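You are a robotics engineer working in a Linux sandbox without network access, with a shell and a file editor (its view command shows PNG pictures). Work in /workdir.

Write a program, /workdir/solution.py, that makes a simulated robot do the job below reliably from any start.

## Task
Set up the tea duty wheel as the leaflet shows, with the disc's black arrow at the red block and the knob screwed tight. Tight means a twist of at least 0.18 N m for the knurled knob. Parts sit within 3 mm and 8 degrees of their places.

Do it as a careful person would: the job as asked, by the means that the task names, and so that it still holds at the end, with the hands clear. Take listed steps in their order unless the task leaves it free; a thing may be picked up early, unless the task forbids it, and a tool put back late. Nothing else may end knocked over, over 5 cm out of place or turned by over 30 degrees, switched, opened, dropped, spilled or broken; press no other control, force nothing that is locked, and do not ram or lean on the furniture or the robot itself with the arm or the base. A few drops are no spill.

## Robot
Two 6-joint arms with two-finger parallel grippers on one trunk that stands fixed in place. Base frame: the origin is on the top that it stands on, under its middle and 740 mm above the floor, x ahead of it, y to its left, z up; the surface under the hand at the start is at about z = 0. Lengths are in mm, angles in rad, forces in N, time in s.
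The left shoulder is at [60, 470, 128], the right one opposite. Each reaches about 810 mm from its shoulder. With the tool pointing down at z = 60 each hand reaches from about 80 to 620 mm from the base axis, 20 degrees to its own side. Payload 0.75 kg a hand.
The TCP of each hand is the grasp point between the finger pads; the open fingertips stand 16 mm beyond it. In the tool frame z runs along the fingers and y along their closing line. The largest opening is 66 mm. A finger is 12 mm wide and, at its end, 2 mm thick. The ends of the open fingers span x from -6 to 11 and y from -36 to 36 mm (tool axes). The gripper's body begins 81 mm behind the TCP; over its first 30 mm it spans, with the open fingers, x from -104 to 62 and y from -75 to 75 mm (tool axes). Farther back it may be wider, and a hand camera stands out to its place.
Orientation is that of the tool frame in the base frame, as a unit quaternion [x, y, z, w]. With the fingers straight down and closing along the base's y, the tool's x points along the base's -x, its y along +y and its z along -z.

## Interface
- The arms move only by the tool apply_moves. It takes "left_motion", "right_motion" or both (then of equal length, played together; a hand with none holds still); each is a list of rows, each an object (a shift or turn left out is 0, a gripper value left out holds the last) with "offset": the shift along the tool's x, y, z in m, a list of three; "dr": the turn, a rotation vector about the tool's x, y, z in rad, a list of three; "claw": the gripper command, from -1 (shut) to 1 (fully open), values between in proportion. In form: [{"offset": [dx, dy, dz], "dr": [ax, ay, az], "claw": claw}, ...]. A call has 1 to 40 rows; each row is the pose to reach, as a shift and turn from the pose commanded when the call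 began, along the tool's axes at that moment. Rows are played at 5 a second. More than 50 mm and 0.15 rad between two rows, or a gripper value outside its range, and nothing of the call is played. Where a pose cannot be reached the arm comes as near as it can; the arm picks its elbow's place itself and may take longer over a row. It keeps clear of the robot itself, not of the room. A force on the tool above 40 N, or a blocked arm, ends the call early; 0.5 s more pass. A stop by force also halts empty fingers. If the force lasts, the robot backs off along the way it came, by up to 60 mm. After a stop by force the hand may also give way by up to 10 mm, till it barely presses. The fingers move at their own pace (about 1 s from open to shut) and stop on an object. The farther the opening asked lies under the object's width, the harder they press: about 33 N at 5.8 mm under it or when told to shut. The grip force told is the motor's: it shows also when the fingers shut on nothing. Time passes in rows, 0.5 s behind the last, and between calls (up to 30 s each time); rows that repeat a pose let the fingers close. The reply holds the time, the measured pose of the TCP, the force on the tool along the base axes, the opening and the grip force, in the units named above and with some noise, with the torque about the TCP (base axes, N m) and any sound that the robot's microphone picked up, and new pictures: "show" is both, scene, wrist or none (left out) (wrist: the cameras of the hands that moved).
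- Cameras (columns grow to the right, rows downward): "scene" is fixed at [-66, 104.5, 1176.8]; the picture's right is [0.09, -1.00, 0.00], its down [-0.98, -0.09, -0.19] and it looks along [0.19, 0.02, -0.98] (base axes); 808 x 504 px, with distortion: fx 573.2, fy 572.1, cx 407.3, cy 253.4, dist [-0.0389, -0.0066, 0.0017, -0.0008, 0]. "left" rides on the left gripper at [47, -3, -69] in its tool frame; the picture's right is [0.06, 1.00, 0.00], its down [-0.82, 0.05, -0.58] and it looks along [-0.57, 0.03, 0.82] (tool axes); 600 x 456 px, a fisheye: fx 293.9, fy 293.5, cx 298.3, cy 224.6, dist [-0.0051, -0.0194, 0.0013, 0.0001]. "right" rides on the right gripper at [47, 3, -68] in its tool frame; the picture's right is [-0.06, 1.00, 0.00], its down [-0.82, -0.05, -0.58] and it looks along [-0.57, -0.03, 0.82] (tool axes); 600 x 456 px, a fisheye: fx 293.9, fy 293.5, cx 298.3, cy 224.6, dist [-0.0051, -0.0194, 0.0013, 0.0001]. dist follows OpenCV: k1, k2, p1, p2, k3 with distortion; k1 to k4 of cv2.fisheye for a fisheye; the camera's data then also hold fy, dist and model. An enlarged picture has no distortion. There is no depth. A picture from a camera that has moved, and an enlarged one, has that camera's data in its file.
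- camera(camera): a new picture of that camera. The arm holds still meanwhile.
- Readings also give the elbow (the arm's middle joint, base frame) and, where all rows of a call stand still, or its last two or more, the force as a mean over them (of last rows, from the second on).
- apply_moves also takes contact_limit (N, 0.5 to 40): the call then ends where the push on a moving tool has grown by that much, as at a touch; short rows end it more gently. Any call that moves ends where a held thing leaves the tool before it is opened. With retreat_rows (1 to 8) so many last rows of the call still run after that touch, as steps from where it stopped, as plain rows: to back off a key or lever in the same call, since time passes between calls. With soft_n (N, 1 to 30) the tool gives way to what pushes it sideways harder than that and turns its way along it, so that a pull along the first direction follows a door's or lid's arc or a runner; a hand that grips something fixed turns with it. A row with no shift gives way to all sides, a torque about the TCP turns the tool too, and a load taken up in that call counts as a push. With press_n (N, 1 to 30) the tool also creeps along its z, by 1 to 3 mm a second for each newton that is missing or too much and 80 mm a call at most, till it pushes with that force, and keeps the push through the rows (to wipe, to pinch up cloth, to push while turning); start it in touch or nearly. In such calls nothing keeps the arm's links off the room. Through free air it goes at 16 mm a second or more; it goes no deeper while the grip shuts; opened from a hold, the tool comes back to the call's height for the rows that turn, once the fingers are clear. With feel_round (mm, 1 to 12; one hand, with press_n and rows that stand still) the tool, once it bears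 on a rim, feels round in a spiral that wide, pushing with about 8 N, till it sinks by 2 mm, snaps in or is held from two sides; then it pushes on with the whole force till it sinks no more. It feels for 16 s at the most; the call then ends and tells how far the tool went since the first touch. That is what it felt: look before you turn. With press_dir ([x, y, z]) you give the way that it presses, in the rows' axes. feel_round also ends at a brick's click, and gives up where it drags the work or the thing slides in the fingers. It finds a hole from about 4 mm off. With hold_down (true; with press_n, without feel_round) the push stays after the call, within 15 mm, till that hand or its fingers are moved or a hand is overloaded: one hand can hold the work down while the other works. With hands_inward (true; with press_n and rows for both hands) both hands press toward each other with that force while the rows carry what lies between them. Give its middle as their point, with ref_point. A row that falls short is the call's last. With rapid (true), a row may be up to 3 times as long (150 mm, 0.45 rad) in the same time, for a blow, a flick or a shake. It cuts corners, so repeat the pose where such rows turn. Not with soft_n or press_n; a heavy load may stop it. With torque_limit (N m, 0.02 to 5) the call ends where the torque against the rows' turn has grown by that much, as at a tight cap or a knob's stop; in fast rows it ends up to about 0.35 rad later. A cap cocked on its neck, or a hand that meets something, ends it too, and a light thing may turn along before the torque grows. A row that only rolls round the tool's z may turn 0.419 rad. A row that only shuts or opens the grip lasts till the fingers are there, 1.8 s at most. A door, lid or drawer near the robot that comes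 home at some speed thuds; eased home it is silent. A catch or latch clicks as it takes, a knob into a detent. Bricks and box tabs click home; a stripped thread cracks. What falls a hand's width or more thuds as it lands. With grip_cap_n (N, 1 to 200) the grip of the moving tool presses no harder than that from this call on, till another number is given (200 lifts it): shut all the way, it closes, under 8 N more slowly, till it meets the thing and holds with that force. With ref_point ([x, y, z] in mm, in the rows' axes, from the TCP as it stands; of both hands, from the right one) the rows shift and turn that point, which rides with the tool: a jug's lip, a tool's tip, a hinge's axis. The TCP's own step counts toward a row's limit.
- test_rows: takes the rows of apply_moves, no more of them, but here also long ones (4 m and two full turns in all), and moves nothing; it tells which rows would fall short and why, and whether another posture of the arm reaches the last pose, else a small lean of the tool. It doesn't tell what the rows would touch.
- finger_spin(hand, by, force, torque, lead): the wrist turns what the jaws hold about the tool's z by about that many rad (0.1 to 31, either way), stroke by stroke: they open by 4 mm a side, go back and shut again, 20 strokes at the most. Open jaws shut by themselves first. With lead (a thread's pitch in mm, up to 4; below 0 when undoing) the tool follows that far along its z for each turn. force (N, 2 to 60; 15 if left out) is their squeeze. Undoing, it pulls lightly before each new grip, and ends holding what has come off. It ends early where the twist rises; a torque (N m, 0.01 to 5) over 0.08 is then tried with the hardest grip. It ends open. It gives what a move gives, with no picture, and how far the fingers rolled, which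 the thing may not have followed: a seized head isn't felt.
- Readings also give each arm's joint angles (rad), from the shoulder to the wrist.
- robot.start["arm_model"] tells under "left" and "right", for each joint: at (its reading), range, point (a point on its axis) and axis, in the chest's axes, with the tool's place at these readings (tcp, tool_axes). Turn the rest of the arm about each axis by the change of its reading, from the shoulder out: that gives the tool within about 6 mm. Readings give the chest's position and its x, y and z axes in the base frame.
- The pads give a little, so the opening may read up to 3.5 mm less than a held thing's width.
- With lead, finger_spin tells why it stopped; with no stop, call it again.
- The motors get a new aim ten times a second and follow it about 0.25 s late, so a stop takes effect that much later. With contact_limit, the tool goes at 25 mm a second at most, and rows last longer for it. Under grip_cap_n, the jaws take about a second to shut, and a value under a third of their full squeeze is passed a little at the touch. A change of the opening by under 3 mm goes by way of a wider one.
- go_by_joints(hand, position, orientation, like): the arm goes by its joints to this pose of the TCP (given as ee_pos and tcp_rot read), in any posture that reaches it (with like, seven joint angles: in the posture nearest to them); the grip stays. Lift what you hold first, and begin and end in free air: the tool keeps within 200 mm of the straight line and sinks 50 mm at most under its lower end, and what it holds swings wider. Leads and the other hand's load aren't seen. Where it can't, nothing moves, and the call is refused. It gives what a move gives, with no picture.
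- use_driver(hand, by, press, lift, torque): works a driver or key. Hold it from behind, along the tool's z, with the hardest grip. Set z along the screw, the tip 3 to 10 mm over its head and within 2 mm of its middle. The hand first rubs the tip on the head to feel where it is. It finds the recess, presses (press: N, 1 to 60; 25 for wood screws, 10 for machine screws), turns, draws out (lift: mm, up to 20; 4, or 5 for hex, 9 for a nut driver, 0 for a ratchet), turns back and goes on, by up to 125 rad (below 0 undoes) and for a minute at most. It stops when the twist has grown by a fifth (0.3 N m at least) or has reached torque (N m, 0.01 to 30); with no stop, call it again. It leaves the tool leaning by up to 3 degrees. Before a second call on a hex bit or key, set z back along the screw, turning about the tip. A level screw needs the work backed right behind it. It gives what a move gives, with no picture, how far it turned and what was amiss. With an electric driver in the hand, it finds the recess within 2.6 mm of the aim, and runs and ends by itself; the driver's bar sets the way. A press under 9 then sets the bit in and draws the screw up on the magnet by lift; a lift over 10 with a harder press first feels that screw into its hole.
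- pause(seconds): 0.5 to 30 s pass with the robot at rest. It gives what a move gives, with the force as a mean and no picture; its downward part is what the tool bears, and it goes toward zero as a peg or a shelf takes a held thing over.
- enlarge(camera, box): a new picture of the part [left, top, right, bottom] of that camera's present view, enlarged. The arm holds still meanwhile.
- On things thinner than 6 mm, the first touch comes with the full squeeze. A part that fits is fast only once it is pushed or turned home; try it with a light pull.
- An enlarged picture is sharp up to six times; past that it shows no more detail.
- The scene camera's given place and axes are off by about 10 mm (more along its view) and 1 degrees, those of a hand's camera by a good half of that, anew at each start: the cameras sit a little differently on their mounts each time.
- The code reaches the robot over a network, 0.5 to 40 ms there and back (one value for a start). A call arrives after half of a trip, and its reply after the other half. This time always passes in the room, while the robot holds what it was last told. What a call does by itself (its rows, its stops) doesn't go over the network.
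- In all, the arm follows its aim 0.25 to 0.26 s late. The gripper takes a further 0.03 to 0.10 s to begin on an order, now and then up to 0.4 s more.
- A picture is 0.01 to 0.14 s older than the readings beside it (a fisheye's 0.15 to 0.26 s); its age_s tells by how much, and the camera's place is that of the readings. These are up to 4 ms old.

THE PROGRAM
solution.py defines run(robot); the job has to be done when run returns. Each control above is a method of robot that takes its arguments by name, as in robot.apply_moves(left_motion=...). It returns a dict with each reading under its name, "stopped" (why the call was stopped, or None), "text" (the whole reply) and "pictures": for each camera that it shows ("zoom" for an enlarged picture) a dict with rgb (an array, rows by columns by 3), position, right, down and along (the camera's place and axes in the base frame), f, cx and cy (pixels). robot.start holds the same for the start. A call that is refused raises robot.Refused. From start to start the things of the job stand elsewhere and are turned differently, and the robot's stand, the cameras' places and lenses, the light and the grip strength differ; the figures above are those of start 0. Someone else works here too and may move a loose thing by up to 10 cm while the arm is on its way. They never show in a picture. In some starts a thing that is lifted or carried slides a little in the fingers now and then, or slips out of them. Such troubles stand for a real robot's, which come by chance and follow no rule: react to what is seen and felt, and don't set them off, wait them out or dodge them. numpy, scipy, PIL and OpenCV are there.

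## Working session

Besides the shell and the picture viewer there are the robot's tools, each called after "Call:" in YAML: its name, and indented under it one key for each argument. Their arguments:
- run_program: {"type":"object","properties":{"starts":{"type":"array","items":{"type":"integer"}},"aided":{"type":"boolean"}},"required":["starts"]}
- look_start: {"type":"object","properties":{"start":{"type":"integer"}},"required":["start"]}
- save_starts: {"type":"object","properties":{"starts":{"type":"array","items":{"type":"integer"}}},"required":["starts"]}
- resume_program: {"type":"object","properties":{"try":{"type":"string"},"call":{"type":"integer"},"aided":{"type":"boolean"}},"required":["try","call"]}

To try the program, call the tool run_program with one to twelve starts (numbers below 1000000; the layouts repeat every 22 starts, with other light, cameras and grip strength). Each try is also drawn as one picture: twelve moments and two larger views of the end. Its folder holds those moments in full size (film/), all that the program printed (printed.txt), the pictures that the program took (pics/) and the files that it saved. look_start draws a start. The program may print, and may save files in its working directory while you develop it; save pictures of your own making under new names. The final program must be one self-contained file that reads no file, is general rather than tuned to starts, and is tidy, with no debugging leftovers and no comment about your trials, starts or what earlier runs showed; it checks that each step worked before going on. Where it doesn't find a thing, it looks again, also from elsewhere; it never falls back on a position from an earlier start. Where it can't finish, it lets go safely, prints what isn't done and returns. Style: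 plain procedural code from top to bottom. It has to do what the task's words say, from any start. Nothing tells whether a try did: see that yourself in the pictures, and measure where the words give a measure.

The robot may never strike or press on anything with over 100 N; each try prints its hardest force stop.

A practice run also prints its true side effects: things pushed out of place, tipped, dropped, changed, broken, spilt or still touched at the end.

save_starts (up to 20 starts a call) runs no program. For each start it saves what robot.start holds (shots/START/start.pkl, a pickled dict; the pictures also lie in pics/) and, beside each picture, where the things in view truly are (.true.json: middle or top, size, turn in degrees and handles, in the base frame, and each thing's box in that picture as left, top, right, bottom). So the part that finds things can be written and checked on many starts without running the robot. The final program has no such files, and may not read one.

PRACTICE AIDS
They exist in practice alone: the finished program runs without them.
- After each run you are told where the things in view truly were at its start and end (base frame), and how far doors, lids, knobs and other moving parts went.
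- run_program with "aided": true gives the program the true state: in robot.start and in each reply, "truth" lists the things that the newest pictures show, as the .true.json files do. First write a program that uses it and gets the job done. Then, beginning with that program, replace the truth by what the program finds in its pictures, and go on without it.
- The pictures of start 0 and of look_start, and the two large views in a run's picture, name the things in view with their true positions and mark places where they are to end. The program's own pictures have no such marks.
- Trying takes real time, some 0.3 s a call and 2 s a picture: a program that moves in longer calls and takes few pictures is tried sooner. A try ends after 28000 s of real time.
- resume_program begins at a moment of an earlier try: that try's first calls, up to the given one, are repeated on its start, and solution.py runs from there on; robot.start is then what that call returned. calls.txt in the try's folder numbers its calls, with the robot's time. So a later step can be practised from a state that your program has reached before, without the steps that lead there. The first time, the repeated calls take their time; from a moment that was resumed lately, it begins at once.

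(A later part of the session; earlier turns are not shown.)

View /workdir/pics/m.png

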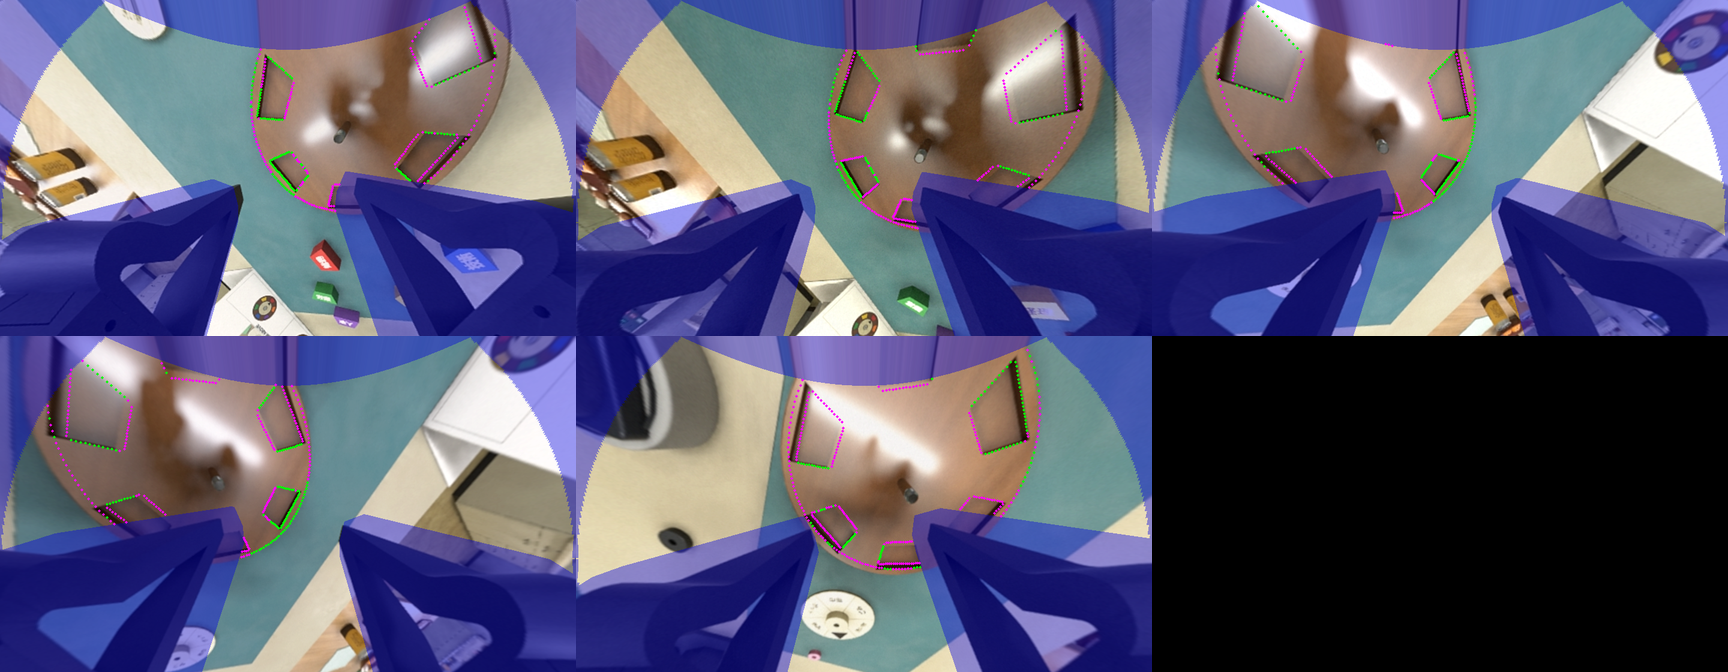

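```bash
cd /workdir; ls; ls src dev runs; cat src/a_head.py
```

```text
dev
pics
py
runs
shots
solution.py
src
start0
dev:
cal.pkl
cal0.pkl
cal11.pkl
cal14.pkl
cal19.pkl
cal31.pkl
cal4.pkl
cal6.pkl
cal8.pkl
calobs.pkl
exlib.py
fit0.py
kin.py
ld.py
mont.py
off.py
parts.pkl
vis.py

runs:
002_start2
003_start9
004_start9
005_start9
006_start2
007_start0
008_start11
008_start14
008_start19
008_start31
008_start4
008_start6
008_start8

src:
a_head.py
b_motion.py
c_view.py
d_find.py
"""Set up the tea duty wheel: six name blocks, spacer, disc, washer and knob.

Each arm first calibrates itself and its hand camera on the wheel base. Parts are found in the hand
cameras' pictures by fitting their outlines, and are measured again in the fingers before they go in.
Poses are 4 x 4 matrices in the base frame; lengths are in mm.
"""
from itertools import product
from types import SimpleNamespace

import cv2
import numpy as np
from numpy.linalg import inv, norm
from scipy.ndimage import gaussian_filter1d
from scipy.optimize import least_squares
from scipy.spatial.transform import Rotation

DEG = np.pi / 180
X, Y, Z = np.eye(3)

# The leaflet: pockets counter-clockwise from the one nearest the robot, and the order of the steps.
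POCKET_ORDER = ["red", "yellow", "green", "blue", "purple", "orange"]
BLOCK_STEPS = ["green", "yellow", "red", "orange", "purple", "blue"]
POST_STEPS = ["spacer", "disc", "washer", "knob"]

# The base has its origin in the middle of its top face, a part in the middle of its body.
BOARD_TOP = 10.0
BASE_TOP = 26.0
BASE_RADIUS = 105.0
BASE_CHAMFER = 2.1
POST_HEIGHT = 49.0
POCKET_CORNERS = np.array([[63.4, -17.6, 0], [94.3, -26.5, 0], [94.3, 26.5, 0], [63.4, 17.6, 0]])
POCKET_MIDDLE = 78.85
POCKET_DEPTH = 8.0
BLOCK_HEIGHT = 25.0
BLOCK_CORNERS = np.array([[x, y, z] for z in (12.5, -11.2) for x, y in [(-26, -15), (26, -15), (17.3, 15), (-17.3, 15)]])
BLOCK_FACES = np.array([[0, 1, 2, 3], [7, 6, 5, 4], [1, 0, 4, 5], [2, 1, 5, 6], [3, 2, 6, 7], [0, 3, 7, 4]])
BLOCK_NORMALS = np.array([Z, -Z, -Y, [0.96, 0.28, 0], Y, [-0.96, 0.28, 0]])
ROUND_PARTS = {"spacer": (16.0, 10.0), "disc": (18.0, 18.0), "washer": (12.0, 9.0), "knob": (12.3, 17.0)}
HOLE_RADIUS = 4.4
DISC_RADIUS = 58.0
DISC_FACE = -3.0
ARROW_RADIUS = 42.0

# Colours in the chroma plane (log R/G, log B/G): hue and its tolerance in degrees, and the least saturation.
COLOURS = {"red": (-6, 16, 0.25), "yellow": (-85, 15, 0.42), "green": (219, 18, 0.3), "blue": (130, 19, 0.25),
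           "purple": (60, 22, 0.2), "orange": (-54, 15, 0.42), "washer": (18, 18, 0.2)}
WOOD_SATURATION = 0.75
BOARD_CHROMA = np.array([-0.23, 0.0])

WIDEST_OPENING = 66.0
FINGER_TIP = np.array([3.0, 0, 16.2])
JOINTS = [0, 1, 3, 4, 5, 6]


class Setback(Exception):
    """A step went wrong and has to be taken up again."""


# ---------------------------------------------------------------- geometry

def pose(rotation=np.eye(3), position=(0, 0, 0)):
    """A pose, or a stack of poses, from rotation matrices and positions."""
    result = np.zeros(np.broadcast_shapes(np.shape(rotation)[:-2], np.shape(position)[:-1]) + (4, 4))
    result[..., :3, :3] = rotation
    result[..., :3, 3] = position
    result[..., 3, 3] = 1
    return result


def shift(vector):
    return pose(position=vector)


def turn(vector):
    return pose(Rotation.from_rotvec(vector).as_matrix())


def align(start, end):
    """The shortest turn that takes one direction to another."""
    axis = np.cross(start, end)
    return turn(unit(axis) * np.arctan2(norm(axis), start @ end))


def nudge(step):
    """The pose given by a rotation vector followed by a position."""
    return shift(step[..., 3:]) @ turn(step[..., :3])


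def difference(start, end):
    """Rotation vector and position of one pose in the frame of another."""
    change = inv(start) @ end
    return np.r_[Rotation.from_matrix(change[:3, :3]).as_rotvec(), change[:3, 3]]


def transform(frame, points):
    return np.asarray(points) @ np.swapaxes(frame[..., :3, :3], -1, -2) + frame[..., None, :3, 3]


def unit(vectors):
    return vectors / (norm(vectors, axis=-1, keepdims=True) + 1e-9)


def wrap(angle, period=2 * np.pi):
    return (angle + period / 2) % period - period / 2


def heading(frame):
    return np.arctan2(frame[1, 0], frame[0, 0])


def tilt(frame):
    return np.arccos(np.clip(frame[..., 2, 2], -1, 1))


def circle(radius, height, count=16):
    angles = np.arange(count) * 2 * np.pi / count
    return np.c_[radius * np.cos(angles), radius * np.sin(angles), np.full(count, height)]


def hand_down(position, yaw, pitch=0.0, roll=0.0):
    """A tool pose with the fingers down; at zero yaw they close along the base's y."""
    return shift(position) @ turn(Z * yaw) @ turn(Y * (np.pi + pitch)) @ turn(X * roll)


# ---------------------------------------------------------------- kinematics

def forward(arm, joints, with_jacobian=False):
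    frame, points, axes = np.eye(4), [], []
    for point, axis, angle in zip(arm.joint_points, arm.joint_axes, joints - arm.joints_at):
        points.append(transform(frame, [point])[0])
        axes.append(frame[:3, :3] @ axis)
        rotation = cv2.Rodrigues(axis * angle)[0]
        frame = frame @ pose(rotation, point - rotation @ point)
    tool = frame @ arm.tool_at
    if with_jacobian:
        return tool, np.hstack([axes, np.cross(axes, tool[:3, 3] - np.array(points))]).T
    return tool


def inverse(arm, tool):
    """The elbow-up joint angles for a tool pose."""
    wrist = tool[:3, 3] - 200 * tool[:3, 2] - arm.joint_points[0]
    azimuth, yaw = np.arctan2(wrist[1], wrist[0]), np.arctan2(-tool[0, 1], tool[1, 1])
    sense = arm.joint_axes[0, 2]
    joints = np.array([azimuth * sense, 0.3, 1.4, 0, 1.5, (azimuth - yaw) * sense])
    for _ in range(30):
        reached, jacobian = forward(arm, joints, True)
        error = (difference(reached, tool).reshape(2, 3) @ reached[:3, :3].T).ravel()
        step = np.linalg.lstsq(jacobian, error, rcond=None)[0]
        joints += step * min(1, 0.4 / (abs(step).max() + 1e-9))
        if abs(step).max() < 1e-6:
            break
    return wrap(joints)


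def tool_pose(arm):
    """Where the tool truly is: the reading, corrected by the calibrated joint offsets."""
    return forward(arm, arm.joints + arm.offsets)


def joints_for(arm, tool):
    """The joint readings at which the tool truly has this pose."""
    return wrap(inverse(arm, tool) - arm.offsets)


def read_pose(reply, side):
    return pose(Rotation.from_quat(reply[side + "_tcp_rot"]).as_matrix(), reply[side + "_ee_pos"])


def camera_pose(picture):
    axes = np.array([picture["right"], picture["down"], picture["along"]], float).T
    return pose(Rotation.from_matrix(axes).as_matrix(), picture["position"])


def make_arm(robot, side, world):
    start = robot.start
    model, chest = start["arm_model"][side], np.array(start["chest position"])
    tool_axes = Rotation.from_matrix(np.array(model["tool_axes"]).T).as_matrix()
    given_mount = inv(read_pose(start, side)) @ camera_pose(start["pictures"][side])
    arm = SimpleNamespace(
        robot=robot, world=world, side=side, sign=1 if side == "left" else -1,
        joint_points=np.array(model["point"])[JOINTS] + chest, joint_axes=unit(np.array(model["axis"])[JOINTS]),
        joints_at=np.array(model["at"])[JOINTS], limits=np.array(model["range"])[JOINTS],
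        tool_at=pose(tool_axes, model["tcp"] + chest), lens=start["pictures"][side],
        given_mount=given_mount, mount=given_mount, offsets=np.zeros(6), calibrated=False,
        holding=None)
    take_readings(arm, start)
    lose_aim(arm)
    return arm
```

```bash
cd /workdir; cat src/b_motion.py
```

```text
# ---------------------------------------------------------------- moving an arm

def lead(arm, joints, directions):
    """How far the soft joints must be aimed beyond these readings, against weight and friction."""
    tool = forward(arm, joints)
    reach = norm((tool[:3, 3] - 200 * tool[:3, 2] - arm.joint_points[0])[:2]) / 1000 - 0.4
    friction = np.array([2, 12 + 30 * reach, 7, 2.5, 3, 3])
    return (0.85 * friction * directions - np.eye(6)[1] * (9 + 56 * reach)) / 1000


def rows_for(arm, aims):
    start = forward(arm, arm.aim)
    steps = [difference(start, forward(arm, aim)) for aim in aims]
    return [{"dr": step[:3].tolist(), "offset": (step[3:] / 1000).tolist()} for step in steps]


def aims_for(arm, path):
    """The aims that lead the arm through these joint readings, and the ways its joints last turn."""
    aims, previous, directions = [], arm.joints, arm.directions
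    for joints in path:
        directions = np.where(abs(joints - previous) > 3e-4, np.sign(joints - previous), directions)
        aims.append(joints + arm.extra_lead + lead(arm, joints, directions))
        previous = joints
    return aims, directions


def take_readings(arm, reply):
    arm.joints = inverse(arm, read_pose(reply, arm.side))
    arm.opening = reply[arm.side + "_gripper_width"]


def lose_aim(arm):
    """After a call that ended in its own way, take the aim to be where the arm rests."""
    arm.directions, arm.extra_lead = np.zeros(6), np.zeros(6)
    arm.aim = arm.joints + lead(arm, arm.joints, arm.directions)


def follow(arm, path, touching=False):
    """Move through these joint readings. In free air, learn from where the arm comes to rest."""
    aims, arm.directions = aims_for(arm, path)
    steps = [arm.aim]
    for aim in aims:
        change = difference(forward(arm, steps[-1]), forward(arm, aim))
        count = int(max(abs(aim - steps[-1]).max() / 0.125, norm(change[:3]) / 0.13, norm(change[3:]) / 35)) + 1
        steps += list(np.linspace(steps[-1], aim, count + 1)[1:])
    steps = steps[1:] + [steps[-1]] * 3
    for first in range(0, len(steps), 24):
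        chunk = steps[first:first + 24]
        reply = arm.robot.apply_moves(**{arm.side + "_motion": rows_for(arm, chunk)})
        take_readings(arm, reply)
        arm.aim = chunk[-1]
        if reply["stopped"] or "out of reach" in reply["text"]:
            lose_aim(arm)
            raise Setback(f"the {arm.side} arm stopped: {reply['stopped'] or 'out of reach'}")
    if not touching:
        arm.extra_lead = arm.aim - arm.joints - lead(arm, arm.joints, arm.directions)


def line_path(arm, start, end):
    change = difference(start, end)
    count = int(max(norm(change[3:]) / 8, norm(change[:3]) / 0.1)) + 1
    return [joints_for(arm, start @ nudge(change * (step + 1) / count)) for step in range(count)]


def glide(arm, goal, touching=False):
    follow(arm, line_path(arm, tool_pose(arm), goal), touching)


def rise(arm, height, touching=False):
    glide(arm, shift(Z * height) @ tool_pose(arm), touching)


def settle(arm, goal, tolerance=0.3):
    """Creep up on a pose; the last bit is left to the wrist joints, which stick least."""
    for _ in range(8):
        tool, jacobian = forward(arm, arm.joints + arm.offsets, True)
        twist = tool[:3, :3] @ difference(tool, goal)[:3]
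        miss = (goal - tool)[:3] @ [0, 0, 20, 1]
        if norm(miss[:2]) > 2.5 or abs(miss[2]) > 1.0 or norm(twist[:2]) > 1.2 * DEG:
            step = joints_for(arm, goal) - arm.joints
        elif norm(miss[:2]) > tolerance or abs(twist[2]) > 0.3 * DEG:
            step = np.r_[0, 0, 0, np.linalg.solve(jacobian[2:5, 3:], np.r_[twist[2], miss[:2] / 1.1])]
        else:
            return
        follow(arm, [arm.joints + step])


def in_range(arm, tool, least_elbow=0.45):
    joints = joints_for(arm, tool)
    return (joints[2] > least_elbow and (joints > arm.limits[:, 0] + 0.07).all() and (joints < arm.limits[:, 1] - 0.07).all()
            and abs(joints[3]) < 1.5 and norm(difference(forward(arm, joints + arm.offsets), tool)) < 0.01)


def hand_points(opening):
    """Points on the fingers and on the underside of the gripper's body, in the tool frame."""
    fingers = [[x, side * (opening / 2 + y), z] for side in (-1, 1) for front, back, thickness, z in
               [(9, -2, 2, 16.2), (11, -6, 8, 5), (13, -12, 16, -10), (18, -20, 32, -40)]
               for x in (front, back) for y in (0, thickness)]
    body = [[x, y, -81] for x in (-104, -50, 0, 62) for y in (-60, 0, 60)] + [[0, -75, -81], [0, 75, -81], [55, 0, -60]]
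    return np.array(fingers + body, float)


def lifted_clear(arm, tool):
    """The pose, raised if need be until hand and load pass over everything on the table."""
    points, radius = hand_points(arm.opening), 35
    if arm.holding:
        points = np.vstack([points, transform(arm.holding.pose, body_points(arm.holding.name))])
        radius = DISC_RADIUS if arm.holding.name == "disc" else radius
    gap = norm((transform(tool, [FINGER_TIP])[0] - arm.world.base[:3, 3])[:2]) - radius
    floor = np.interp(gap, [17, 42], [100, 66])
    return shift(Z * max(0, floor - transform(tool, points)[:, 2].min())) @ tool


def sweep_path(arm, start, end):
    """From one pose to another by the joints, over the things on the table."""
    first, last = joints_for(arm, start) + arm.offsets, joints_for(arm, end) + arm.offsets
    count = int(max(norm(end[:3, 3] - start[:3, 3]) / 25, abs(last - first).max() / 0.12)) + 1
    poses = []
    for share in np.linspace(0, 1, count + 1):
        tool = forward(arm, first + (last - first) * share)
        tool[2, 3] = start[2, 3] + (end[2, 3] - start[2, 3]) * share
        poses.append(lifted_clear(arm, tool))
    if not all(in_range(arm, tool, 0.33) for tool in poses[1:]):
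        return None
    return line_path(arm, start, poses[0]) + [joints_for(arm, tool) for tool in poses[1:]] + line_path(arm, poses[-1], end)


def home_pose(arm):
    return hand_down([290, 240 * arm.sign, 190], -45 * DEG * arm.sign)


def route(arm, goal, beyond=None):
    """A path to the goal that the robot accepts, along with the straight way on to a pose beyond; else None."""
    ends = [goal] if beyond is None else [goal, beyond]
    if not all(in_range(arm, end) for end in ends):
        return None
    for stops in ([tool_pose(arm), goal], [tool_pose(arm), home_pose(arm), goal]):
        legs = [sweep_path(arm, start, end) for start, end in zip(stops, stops[1:])]
        if None in legs:
            continue
        path = sum(legs, [])
        aims = aims_for(arm, path + line_path(arm, goal, ends[-1]))[0]
        tested = [aims[round(k)] for k in np.linspace(0, len(aims) - 1, min(len(aims), 40))]
        if "every row is in reach" in arm.robot.test_rows(**{arm.side + "_motion": rows_for(arm, tested)})["text"]:
            return path
    return None


def travel(arm, goals):
    """Go to the first of these poses that can be reached, and return it."""
    for goal in goals:
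        path = route(arm, goal)
        if path:
            follow(arm, path)
            return goal
    raise Setback(f"the {arm.side} arm finds no way to where it should go")


def park(arm):
    travel(arm, [hand_down([290, y * arm.sign, 290], -20 * DEG * arm.sign) for y in (400, 350)])


def bring_into_play(arm):
    """Only one arm at a time works over the board."""
    if arm.world.active is not arm:
        park(arm.world.active)
    arm.world.active = arm


def set_opening(arm, opening):
    claw = float(np.clip(2 * opening / WIDEST_OPENING - 1, -1, 1))
    reply = arm.robot.apply_moves(**{arm.side + "_motion": [{"claw": claw}] * 3})
    take_readings(arm, reply)
    if reply["stopped"]:
        lose_aim(arm)
```

```bash
cd /workdir; cat src/c_view.py
```

```text
# ---------------------------------------------------------------- pictures

def placed(arm, view):
    """The view with the true poses of tool and camera, as the arm's calibration has them."""
    tool = forward(arm, view.joints + arm.offsets)
    return SimpleNamespace(**{**vars(view), "tool": tool, "camera": tool @ arm.mount})


def make_view(arm, picture):
    """A picture as a pinhole view with logarithmic colours; free marks the pixels that show the table."""
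    rgb, focal, centre = picture["rgb"], picture["f"], (picture["cx"], picture["cy"])
    valid = np.ones(rgb.shape[:2], np.uint8)
    if picture.get("model") == "fisheye":
        valid = cv2.circle(valid * 0, (round(centre[0]), round(centre[1])), 292, 1, -1)
        lens = np.array([[focal, 0, centre[0]], [0, picture["fy"], centre[1]], [0, 0, 1]])
        centre = (480, 370)
        pinhole = np.array([[focal, 0, centre[0]], [0, focal, centre[1]], [0, 0, 1]])
        maps = cv2.fisheye.initUndistortRectifyMap(
            lens, np.array(picture["dist"], float), np.eye(3), pinhole, (960, 560), cv2.CV_32FC1)
        rgb = cv2.remap(rgb, *maps, cv2.INTER_CUBIC, borderMode=cv2.BORDER_REPLICATE)
        valid = cv2.remap(valid, *maps, cv2.INTER_NEAREST)
    joints = inverse(arm, camera_pose(picture) @ inv(arm.given_mount))
    view = placed(arm, SimpleNamespace(image=np.log(rgb.astype(np.float32) + 8), focal=focal, centre=np.array(centre),
                                       joints=joints, free=valid))
    fingers = [transform(view.tool, finger_points(arm.opening, side)) for side in (-1, 1)]
    return without(view, fingers, 1.0 if arm.calibrated else 8.0)


def hold_still(arm):
    """Pictures are older than the readings, so the arm must have come to rest."""
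    take_readings(arm, arm.robot.pause(seconds=0.5))


def take_view(arm):
    hold_still(arm)
    return make_view(arm, arm.robot.camera(camera=arm.side)["pictures"][arm.side])


def take_closeup(arm, point, radius):
    """An enlarged view of what lies within the radius of a point."""
    hold_still(arm)
    lens = arm.lens
    seen = transform(inv(tool_pose(arm) @ arm.mount), [point])[0]
    middle = lens["f"] * np.arctan2(norm(seen[:2]), seen[2]) * unit(seen[:2]) + [lens["cx"], lens["cy"]]
    size = np.array(lens["rgb"].shape[1::-1])
    half = np.clip(lens["f"] * radius / norm(seen), 50, 200)
    middle = np.clip(middle, half, size - half)
    box = [int(value) for value in np.r_[middle - half, middle + half]]
    return make_view(arm, arm.robot.enlarge(camera=arm.side, box=box)["pictures"]["zoom"])


def finger_points(opening, side):
    """Corners of the convex hull of one finger, in the tool frame."""
    corners = np.array([[8.8, 0, 16.2], [-1.8, 0, 16.2], [8.8, 1.5, 16.2], [-26, 6, -52], [18, 28, -34], [0, 70, -45]])
    return (corners + Y * opening / 2) * [1, side, 1]


def project(view, points):
    seen = transform(inv(view.camera), points)
    return view.focal * seen[..., :2] / np.maximum(seen[..., 2:], 1.0) + view.centre


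def pixel_rays(view, pixels):
    flat = (np.asarray(pixels, float) - view.centre) / view.focal
    return np.concatenate([flat, np.ones_like(flat[..., :1])], -1) @ view.camera[:3, :3].T


def pixels_per_mm(view, point):
    return view.focal / max(transform(inv(view.camera), [point])[0, 2], 30)


def sample(image, pixels):
    grid = np.ascontiguousarray(pixels, np.float32).reshape(len(pixels), -1, 2)
    values = cv2.remap(image, grid, None, cv2.INTER_LINEAR)
    return values.reshape(pixels.shape[:-1] + image.shape[2:])


def without(view, bodies, margin=1.5):
    """The view with the pixels left out that these convex bodies cover."""
    free = view.free.copy()
    for body in bodies:
        grown = (body[:, None] + margin * np.vstack([np.eye(3), -np.eye(3)])).reshape(-1, 3)
        if transform(inv(view.camera), grown)[:, 2].max() > 10:
            cv2.fillConvexPoly(free, cv2.convexHull(project(view, grown).round().astype(np.int32)), 0)
    return SimpleNamespace(**{**vars(view), "free": free})


def chroma(image):
    return image[..., [0, 2]] - image[..., 1:2]


# ---------------------------------------------------------------- outlines of the things

BRIGHTER = np.full(3, 1 / 3)
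REDDER = np.array([1.0, -1, 0])
ANY_CHANGE = np.zeros(3)


def edges_between(start, end, spacing, contrast):
    """Rows of point, direction and contrast along a line.

    The contrast weighs the colour channels on the line's left against those on its right.
    """
    steps = np.linspace(0, 1, int(norm(end - start) / spacing) + 2)[1:-1]
    return np.array([np.r_[start + (end - start) * step, unit(end - start), contrast] for step in steps])


def edges_round(radius, height, count, contrast):
    outward = circle(1, 0, count)
    return np.hstack([circle(radius, height, count), np.cross(Z, outward), np.tile(contrast, (count, 1))])


def pocket_edges(index):
    corners = transform(turn(Z * index * 60 * DEG), POCKET_CORNERS)
    return np.vstack([edges_between(corners[k - 1], corners[k], 2.5, -BRIGHTER) for k in range(4)])


POCKET_EDGES = [pocket_edges(index) for index in range(6)]


def seat(name):
    """Where a part belongs, in the frame of the base."""
    if name in POCKET_ORDER:
        return (turn(Z * POCKET_ORDER.index(name) * 60 * DEG) @ shift([POCKET_MIDDLE, 0, BLOCK_HEIGHT / 2 - POCKET_DEPTH])
                @ turn(Z * 90 * DEG))
    heights = [ROUND_PARTS[part][1] for part in POST_STEPS[:POST_STEPS.index(name) + 1]]
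    return shift(Z * (sum(heights) - heights[-1] / 2))


def base_edges(eye, filled):
    """The rim and the mouths of the empty pockets, as seen from the eye; in a full wheel, the blocks' tops."""
    rim = edges_round(BASE_RADIUS - BASE_CHAMFER, 0, 180, REDDER)
    outward = unit(rim[:, :3])
    chamfer_seen = ((eye - rim[:, :3]) * (outward + Z)).sum(1) > 0
    rim[:, :3] += chamfer_seen[:, None] * (outward - Z) * BASE_CHAMFER
    wall_seen = ((eye - rim[:, :3]) * outward).sum(1) > 0
    pockets = [edges for edges, name in zip(POCKET_EDGES, POCKET_ORDER) if name not in filled]
    if not pockets:
        for name in POCKET_ORDER:
            corners = transform(seat(name), BLOCK_CORNERS[:4])
            pockets += [edges_between(corners[k - 1], corners[k], 4, ANY_CHANGE) for k in range(4)]
    return np.vstack([rim[~wall_seen]] + pockets)


def body_points(name):
    """Corners of a part's convex hull, in its own frame."""
    if name in POCKET_ORDER:
        return BLOCK_CORNERS
    radius, height = ROUND_PARTS[name]
    if name == "disc":
        return np.vstack([circle(radius, height / 2), circle(DISC_RADIUS, DISC_FACE), circle(DISC_RADIUS, -height / 2)])
    return np.vstack([circle(radius, height / 2), circle(radius, -height / 2)])


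def face_edges(name, count):
    """The circles on top of a round part."""
    radius, height = ROUND_PARTS[name]
    edges = [edges_round(radius, height / 2, count, ANY_CHANGE), edges_round(HOLE_RADIUS, height / 2, count // 2, ANY_CHANGE)]
    if name == "disc":
        edges.append(edges_round(DISC_RADIUS, DISC_FACE, 2 * count, ANY_CHANGE))
    return np.vstack(edges)


def block_edges(name, eye):
    """The edges of the faces that the eye sees; on the silhouette the block's colour must end."""
    facing = (unit(eye - BLOCK_CORNERS[BLOCK_FACES].mean(1)) * BLOCK_NORMALS).sum(1)
    sides = {(face[k - 1], face[k]) for face in BLOCK_FACES[facing > 0.03] for k in range(4)}
    red, blue = np.cos(COLOURS[name][0] * DEG), np.sin(COLOURS[name][0] * DEG)
    return np.vstack([edges_between(BLOCK_CORNERS[a], BLOCK_CORNERS[b], 1.5, ANY_CHANGE if (b, a) in sides else [red, -red - blue, blue])
                      for a, b in sorted(sides) if a < b or (b, a) not in sides])


def part_edges(name, eye):
    """The edges of a part that show from the eye, in the part's frame."""
    if name in POCKET_ORDER:
        return block_edges(name, eye)
    edges = face_edges(name, 60)
    if name in ("spacer", "washer"):
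        radius, height = ROUND_PARTS[name]
        foot = edges_round(radius, -height / 2, 60, ANY_CHANGE)
        edges = np.vstack([edges, foot[(unit(eye - foot[:, :3]) * foot[:, :3] * [1, 1, 0]).sum(1) > 0.1 * radius]])
    return edges


# ---------------------------------------------------------------- fitting outlines to pictures

def find_edges(view, frame, edges, reach):
    """Search across each edge, within reach (mm), for the best step in the picture."""
    pixels = project(view, transform(frame, edges[:, :3]))
    along = unit(project(view, transform(frame, edges[:, :3] + 0.1 * edges[:, 3:6])) - pixels)
    outward = np.c_[-along[:, 1], along[:, 0]]
    scale = pixels_per_mm(view, frame[:3, 3])
    spacing = max(0.5, reach * scale / 10)
    reach = max(2.0, reach * scale)
    count = int(reach / spacing) + 5
    across = np.arange(-count, count + 1) * spacing
    line = pixels[:, None] + across[:, None] * outward[:, None]
    patch = line[:, :, None] + np.linspace(-1, 1, 5)[:, None] * max(2, 0.6 * scale) * along[:, None, None]
    slope = -gaussian_filter1d(sample(view.image, patch).mean(2), 1.6, axis=1, order=1)
    signed = edges[:, 6:].any(1)
    strength = np.where(signed[:, None], np.einsum("nsc,nc->ns", slope, edges[:, 6:]), norm(slope, axis=2) / 2)
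    free = sample(view.free, line) > 0
    peaks = (strength >= np.roll(strength, 1, 1)) & (strength > np.roll(strength, -1, 1)) & (abs(across) <= reach) & free
    best = np.argmax(peaks * np.sqrt(np.maximum(strength, 0)) * np.exp(-(across / reach) ** 2), 1).clip(1, 2 * count - 1)
    rows = np.arange(len(edges))
    before, peak, after = (strength[rows, best + k] for k in (-1, 0, 1))
    offset = across[best] + spacing * np.clip((before - after) / np.minimum(2 * (before - 2 * peak + after), -1e-9), -1, 1)
    visible = free[:, count]
    weight = np.clip((peak - 0.004) / 0.015, 0, 1) * peaks[rows, best] * visible
    return SimpleNamespace(view=view, points=edges[:, :3], pixels=pixels + offset[:, None] * outward, outward=outward,
                           weight=weight, visible=visible, scale=scale)


def edge_errors(found, frame):
    """How far the found edges lie from those of the thing at this pose, in mm."""
    return np.concatenate([((project(f.view, transform(frame, f.points)) - f.pixels) * f.outward).sum(1) / f.scale
                           for f in found])


def fit_pose(views, edges_from, frame, reaches, spread=(0.3, 0.3, 0.3, 20, 20, 20), prior=None):
    """Fit a thing's pose to the views; spread is the freedom it has about the prior pose, in its own axes.

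    The result holds the pose, the share of the visible edges that match, and the number of those.
    """
    prior = frame if prior is None else prior
    stiffness = (0.5 / np.array(spread, float)) ** 2
    for reach in reaches:
        found = [find_edges(view, frame, edges_from((inv(frame) @ view.camera)[:3, 3]), reach) for view in views]
        weight = np.concatenate([f.weight for f in found])
        for softness in (0.5, 0.3, 0.2, 0.2):
            errors = edge_errors(found, frame)
            jacobian = np.array([edge_errors(found, frame @ nudge(1e-4 * step)) - errors for step in np.eye(6)]).T / 1e-4
            trust = weight / (1 + (errors / (softness * reach)) ** 2)
            pull = jacobian.T @ (trust * errors) + stiffness * difference(prior, frame)
            frame = frame @ nudge(-np.linalg.solve(jacobian.T @ (jacobian * trust[:, None]) + np.diag(stiffness), pull))
    limit = np.concatenate([np.full(len(f.weight), max(0.4, 0.8 / f.scale)) for f in found])
    matched = (abs(edge_errors(found, frame)) < limit) & (weight > 0.2)
    visible = sum(f.visible.sum() for f in found)
    return SimpleNamespace(pose=frame, share=matched.sum() / max(visible, 1), count=matched.sum(), found=found,
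                           matched=matched, score=matched.sum() - visible / 3)


def direction_field(view, scale, tolerance):
    """Per pixel, the doubled angle of the edges nearby, as a vector that saturates with their contrast."""
    fine = max(1.0, 0.25 * scale)
    smooth = cv2.GaussianBlur(view.image, (0, 0), fine)
    dx, dy = (cv2.Sobel(smooth, cv2.CV_32F, k, 1 - k) * fine / 8 for k in (1, 0))
    field = np.dstack([(dx * dx - dy * dy).sum(2), 2 * (dx * dy).sum(2)])
    field *= (view.free / ((dx * dx + dy * dy).sum(2) + 0.003))[..., None]
    return cv2.GaussianBlur(field, (0, 0), tolerance * scale)


def hunt(views, edges, frames, tolerances, up=Z, keep=150):
    """Breed the poses whose edges agree best with the views; returns them, the best first."""
    random = np.random.default_rng(0)
    size = norm(edges[:, :2], axis=1).max()
    for stage, tolerance in enumerate(tolerances):
        if stage:
            steps = random.normal(size=(40 * keep, 6)) * tolerance * np.repeat([1.5 / size, 1], 3)
            frames = np.concatenate([frames, np.tile(frames, (40, 1, 1)) @ nudge(steps)])
            frames = frames[frames[:, 2, :3] @ up > 0.4]
        scores = np.zeros(len(frames))
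        for view in views:
            field = direction_field(view, pixels_per_mm(view, frames[:, :3, 3].mean(0)), tolerance)
            for first in range(0, len(frames), 5000):
                batch = frames[first:first + 5000]
                pixels = project(view, transform(batch, edges[:, :3]))
                along = unit(project(view, transform(batch, edges[:, :3] + 0.1 * edges[:, 3:6])) - pixels)
                seen = sample(field, pixels)
                agreement = seen[..., 0] * (1 - 2 * along[..., 0] ** 2) - seen[..., 1] * 2 * along[..., 0] * along[..., 1]
                scores[first:first + 5000] += agreement.mean(1)
        frames = frames[np.argsort(-scores)[:keep]]
    return frames


def scatter(middle, extent, count, lean=0.0):
    """Poses strewn evenly through a box, turned any way about the vertical and leaning by up to the given angle."""
    random = np.random.default_rng(0)
    direction, angle = random.uniform(0, 2 * np.pi, count), random.uniform(0, lean, count)
    leans = np.c_[np.cos(direction), np.sin(direction), np.zeros(count)] * angle[:, None]
    spins = np.outer(random.uniform(0, 2 * np.pi, count), Z)
    return shift(middle + random.uniform(-1, 1, (count, 3)) * extent) @ turn(leans) @ turn(spins)


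def renumbered(base, wanted_heading):
    """Of the base's six equal turns, the one nearest to the wanted heading."""
    excess = heading(base) - wanted_heading
    return base @ turn(Z * (wrap(excess, 60 * DEG) - excess))


def hunt_base(view, middle, extent, wanted_heading, filled=()):
    """Fit the base, which is somewhere in a box."""
    rim = edges_round(BASE_RADIUS, -BASE_CHAMFER, 60, REDDER)
    frames = hunt([view], rim, scatter(middle, extent, 15000, 5 * DEG), (5, 3, 2))
    frames = (frames[:, None] @ turn(np.outer(np.arange(0, 60, 2) * DEG, Z))).reshape(-1, 4, 4)
    frames = hunt([view], base_edges(Z * 200, filled if len(filled) > 5 else ())[::3], frames, (2, 1.5, 1))
    return fit_pose([view], lambda eye: base_edges(eye, filled), renumbered(frames[0], wanted_heading),
                    (4, 2.5, 1.5, 1), (0.1, 0.1, 0.1, 20, 20, 20))


# ---------------------------------------------------------------- calibration on the base

# Shift from the base's middle (y toward the arm), then yaw (toward the arm's side), pitch and roll in degrees.
CALIBRATION_VIEWS = [(0, 0, 105, -90, 0, 0), (-10, 30, 105, 60, 0, 0), (45, 40, 120, 0, 20, 0), (-30, 60, 125, -60, -20, 0),
                     (0, 40, 125, -60, 0, 20), (20, 15, 115, -60, 0, -20), (0, 20, 95, -150, 0, 0), (0, 30, 90, -40, 0, 0),
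                     (0, 90, 170, 110, 10, 0), (10, 130, 190, -170, 5, 0)]


def solve_calibration(arms, sightings):
    """Set the joint offsets, camera mounts and base pose that explain the views; returns each view's error."""
    first = sightings[0][1].pose
    first = shift([*first[:2, 3], BASE_TOP]) @ turn(Z * heading(first))
    spread = np.r_[np.tile(np.r_[np.full(6, 2 * DEG), np.full(3, 0.4 * DEG), 4, 4, 7], 2), 1, 100, 100]
    marks = [fit.found[0].points[fit.matched][::8] for _, fit in sightings]
    targets = [project(fit.found[0].view, transform(fit.pose, points)) for (_, fit), points in zip(sightings, marks)]

    def errors(values):
        for arm, own in zip(arms, values[:24].reshape(2, 12)):
            arm.offsets, arm.mount = own[:6], arm.given_mount @ nudge(own[6:])
        base = arms[0].world.base = first @ nudge(np.r_[0, 0, values[24:], 0])
        result = []
        for (arm, fit), points, target in zip(sightings, marks, targets):
            view = placed(arm, fit.found[0].view)
            result.append((project(view, transform(base, points)) - target).ravel() / fit.found[0].scale)
        return result

    solution = least_squares(lambda values: np.concatenate(errors(values) + [values / spread]), np.zeros(27),
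                             x_scale=spread, loss="soft_l1")
    return np.array([np.sqrt(np.mean(error ** 2)) for error in errors(solution.x)])


def find_base(arm, wanted_heading, filled=()):
    """Look for the base from above, from several places if need be."""
    for x, y in [(250, 90), (330, 140), (190, 140)]:
        travel(arm, [hand_down([x, y * arm.sign, z], 0, 5 * DEG) for z in (220, 180)])
        fit = hunt_base(take_view(arm), np.array([240, 0, BASE_TOP]), [160, 160, 25], wanted_heading, filled)
        if fit.share > 0.6 and fit.count > 120:
            return fit
    raise Setback("the wheel base is not to be seen")


def calibrate(world):
    """The readings are some degrees off the true joints; views of the empty base tell by how much."""
    sightings = []
    for arm in world.arms:
        bring_into_play(arm)
        first = find_base(arm, heading(world.base) if sightings else np.pi)
        world.base = first.pose
        sightings.append((arm, first))
        for x, y, z, yaw, pitch, roll in CALIBRATION_VIEWS:
            goals = [hand_down([*(first.pose[:2, 3] + [x, (y + nearer) * arm.sign]), BASE_TOP + z + 10],
                               yaw * arm.sign * DEG, pitch * DEG, roll * arm.sign * DEG) for nearer in (0, 25, 50, 75, 100)]
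            goals = [goal for goal in goals if in_range(arm, goal, 0.6) and route(arm, goal)][:1]
            if goals:
                travel(arm, goals)
                fit = hunt_base(take_view(arm), first.pose[:3, 3], [45, 45, 25], heading(first.pose))
                sightings += [(arm, fit)] * bool(fit.share > 0.6 and fit.count > 120)
    while all(sum(seer is arm for seer, _ in sightings) >= 7 for arm in world.arms):
        errors = solve_calibration(world.arms, sightings)
        if errors.max() < 1.2:
            for arm in world.arms:
                arm.calibrated = True
            return
        del sightings[np.argmax(errors)]
    for arm in world.arms:
        arm.offsets, arm.mount = np.zeros(6), arm.given_mount
    raise Setback("the views of the base do not agree")
```

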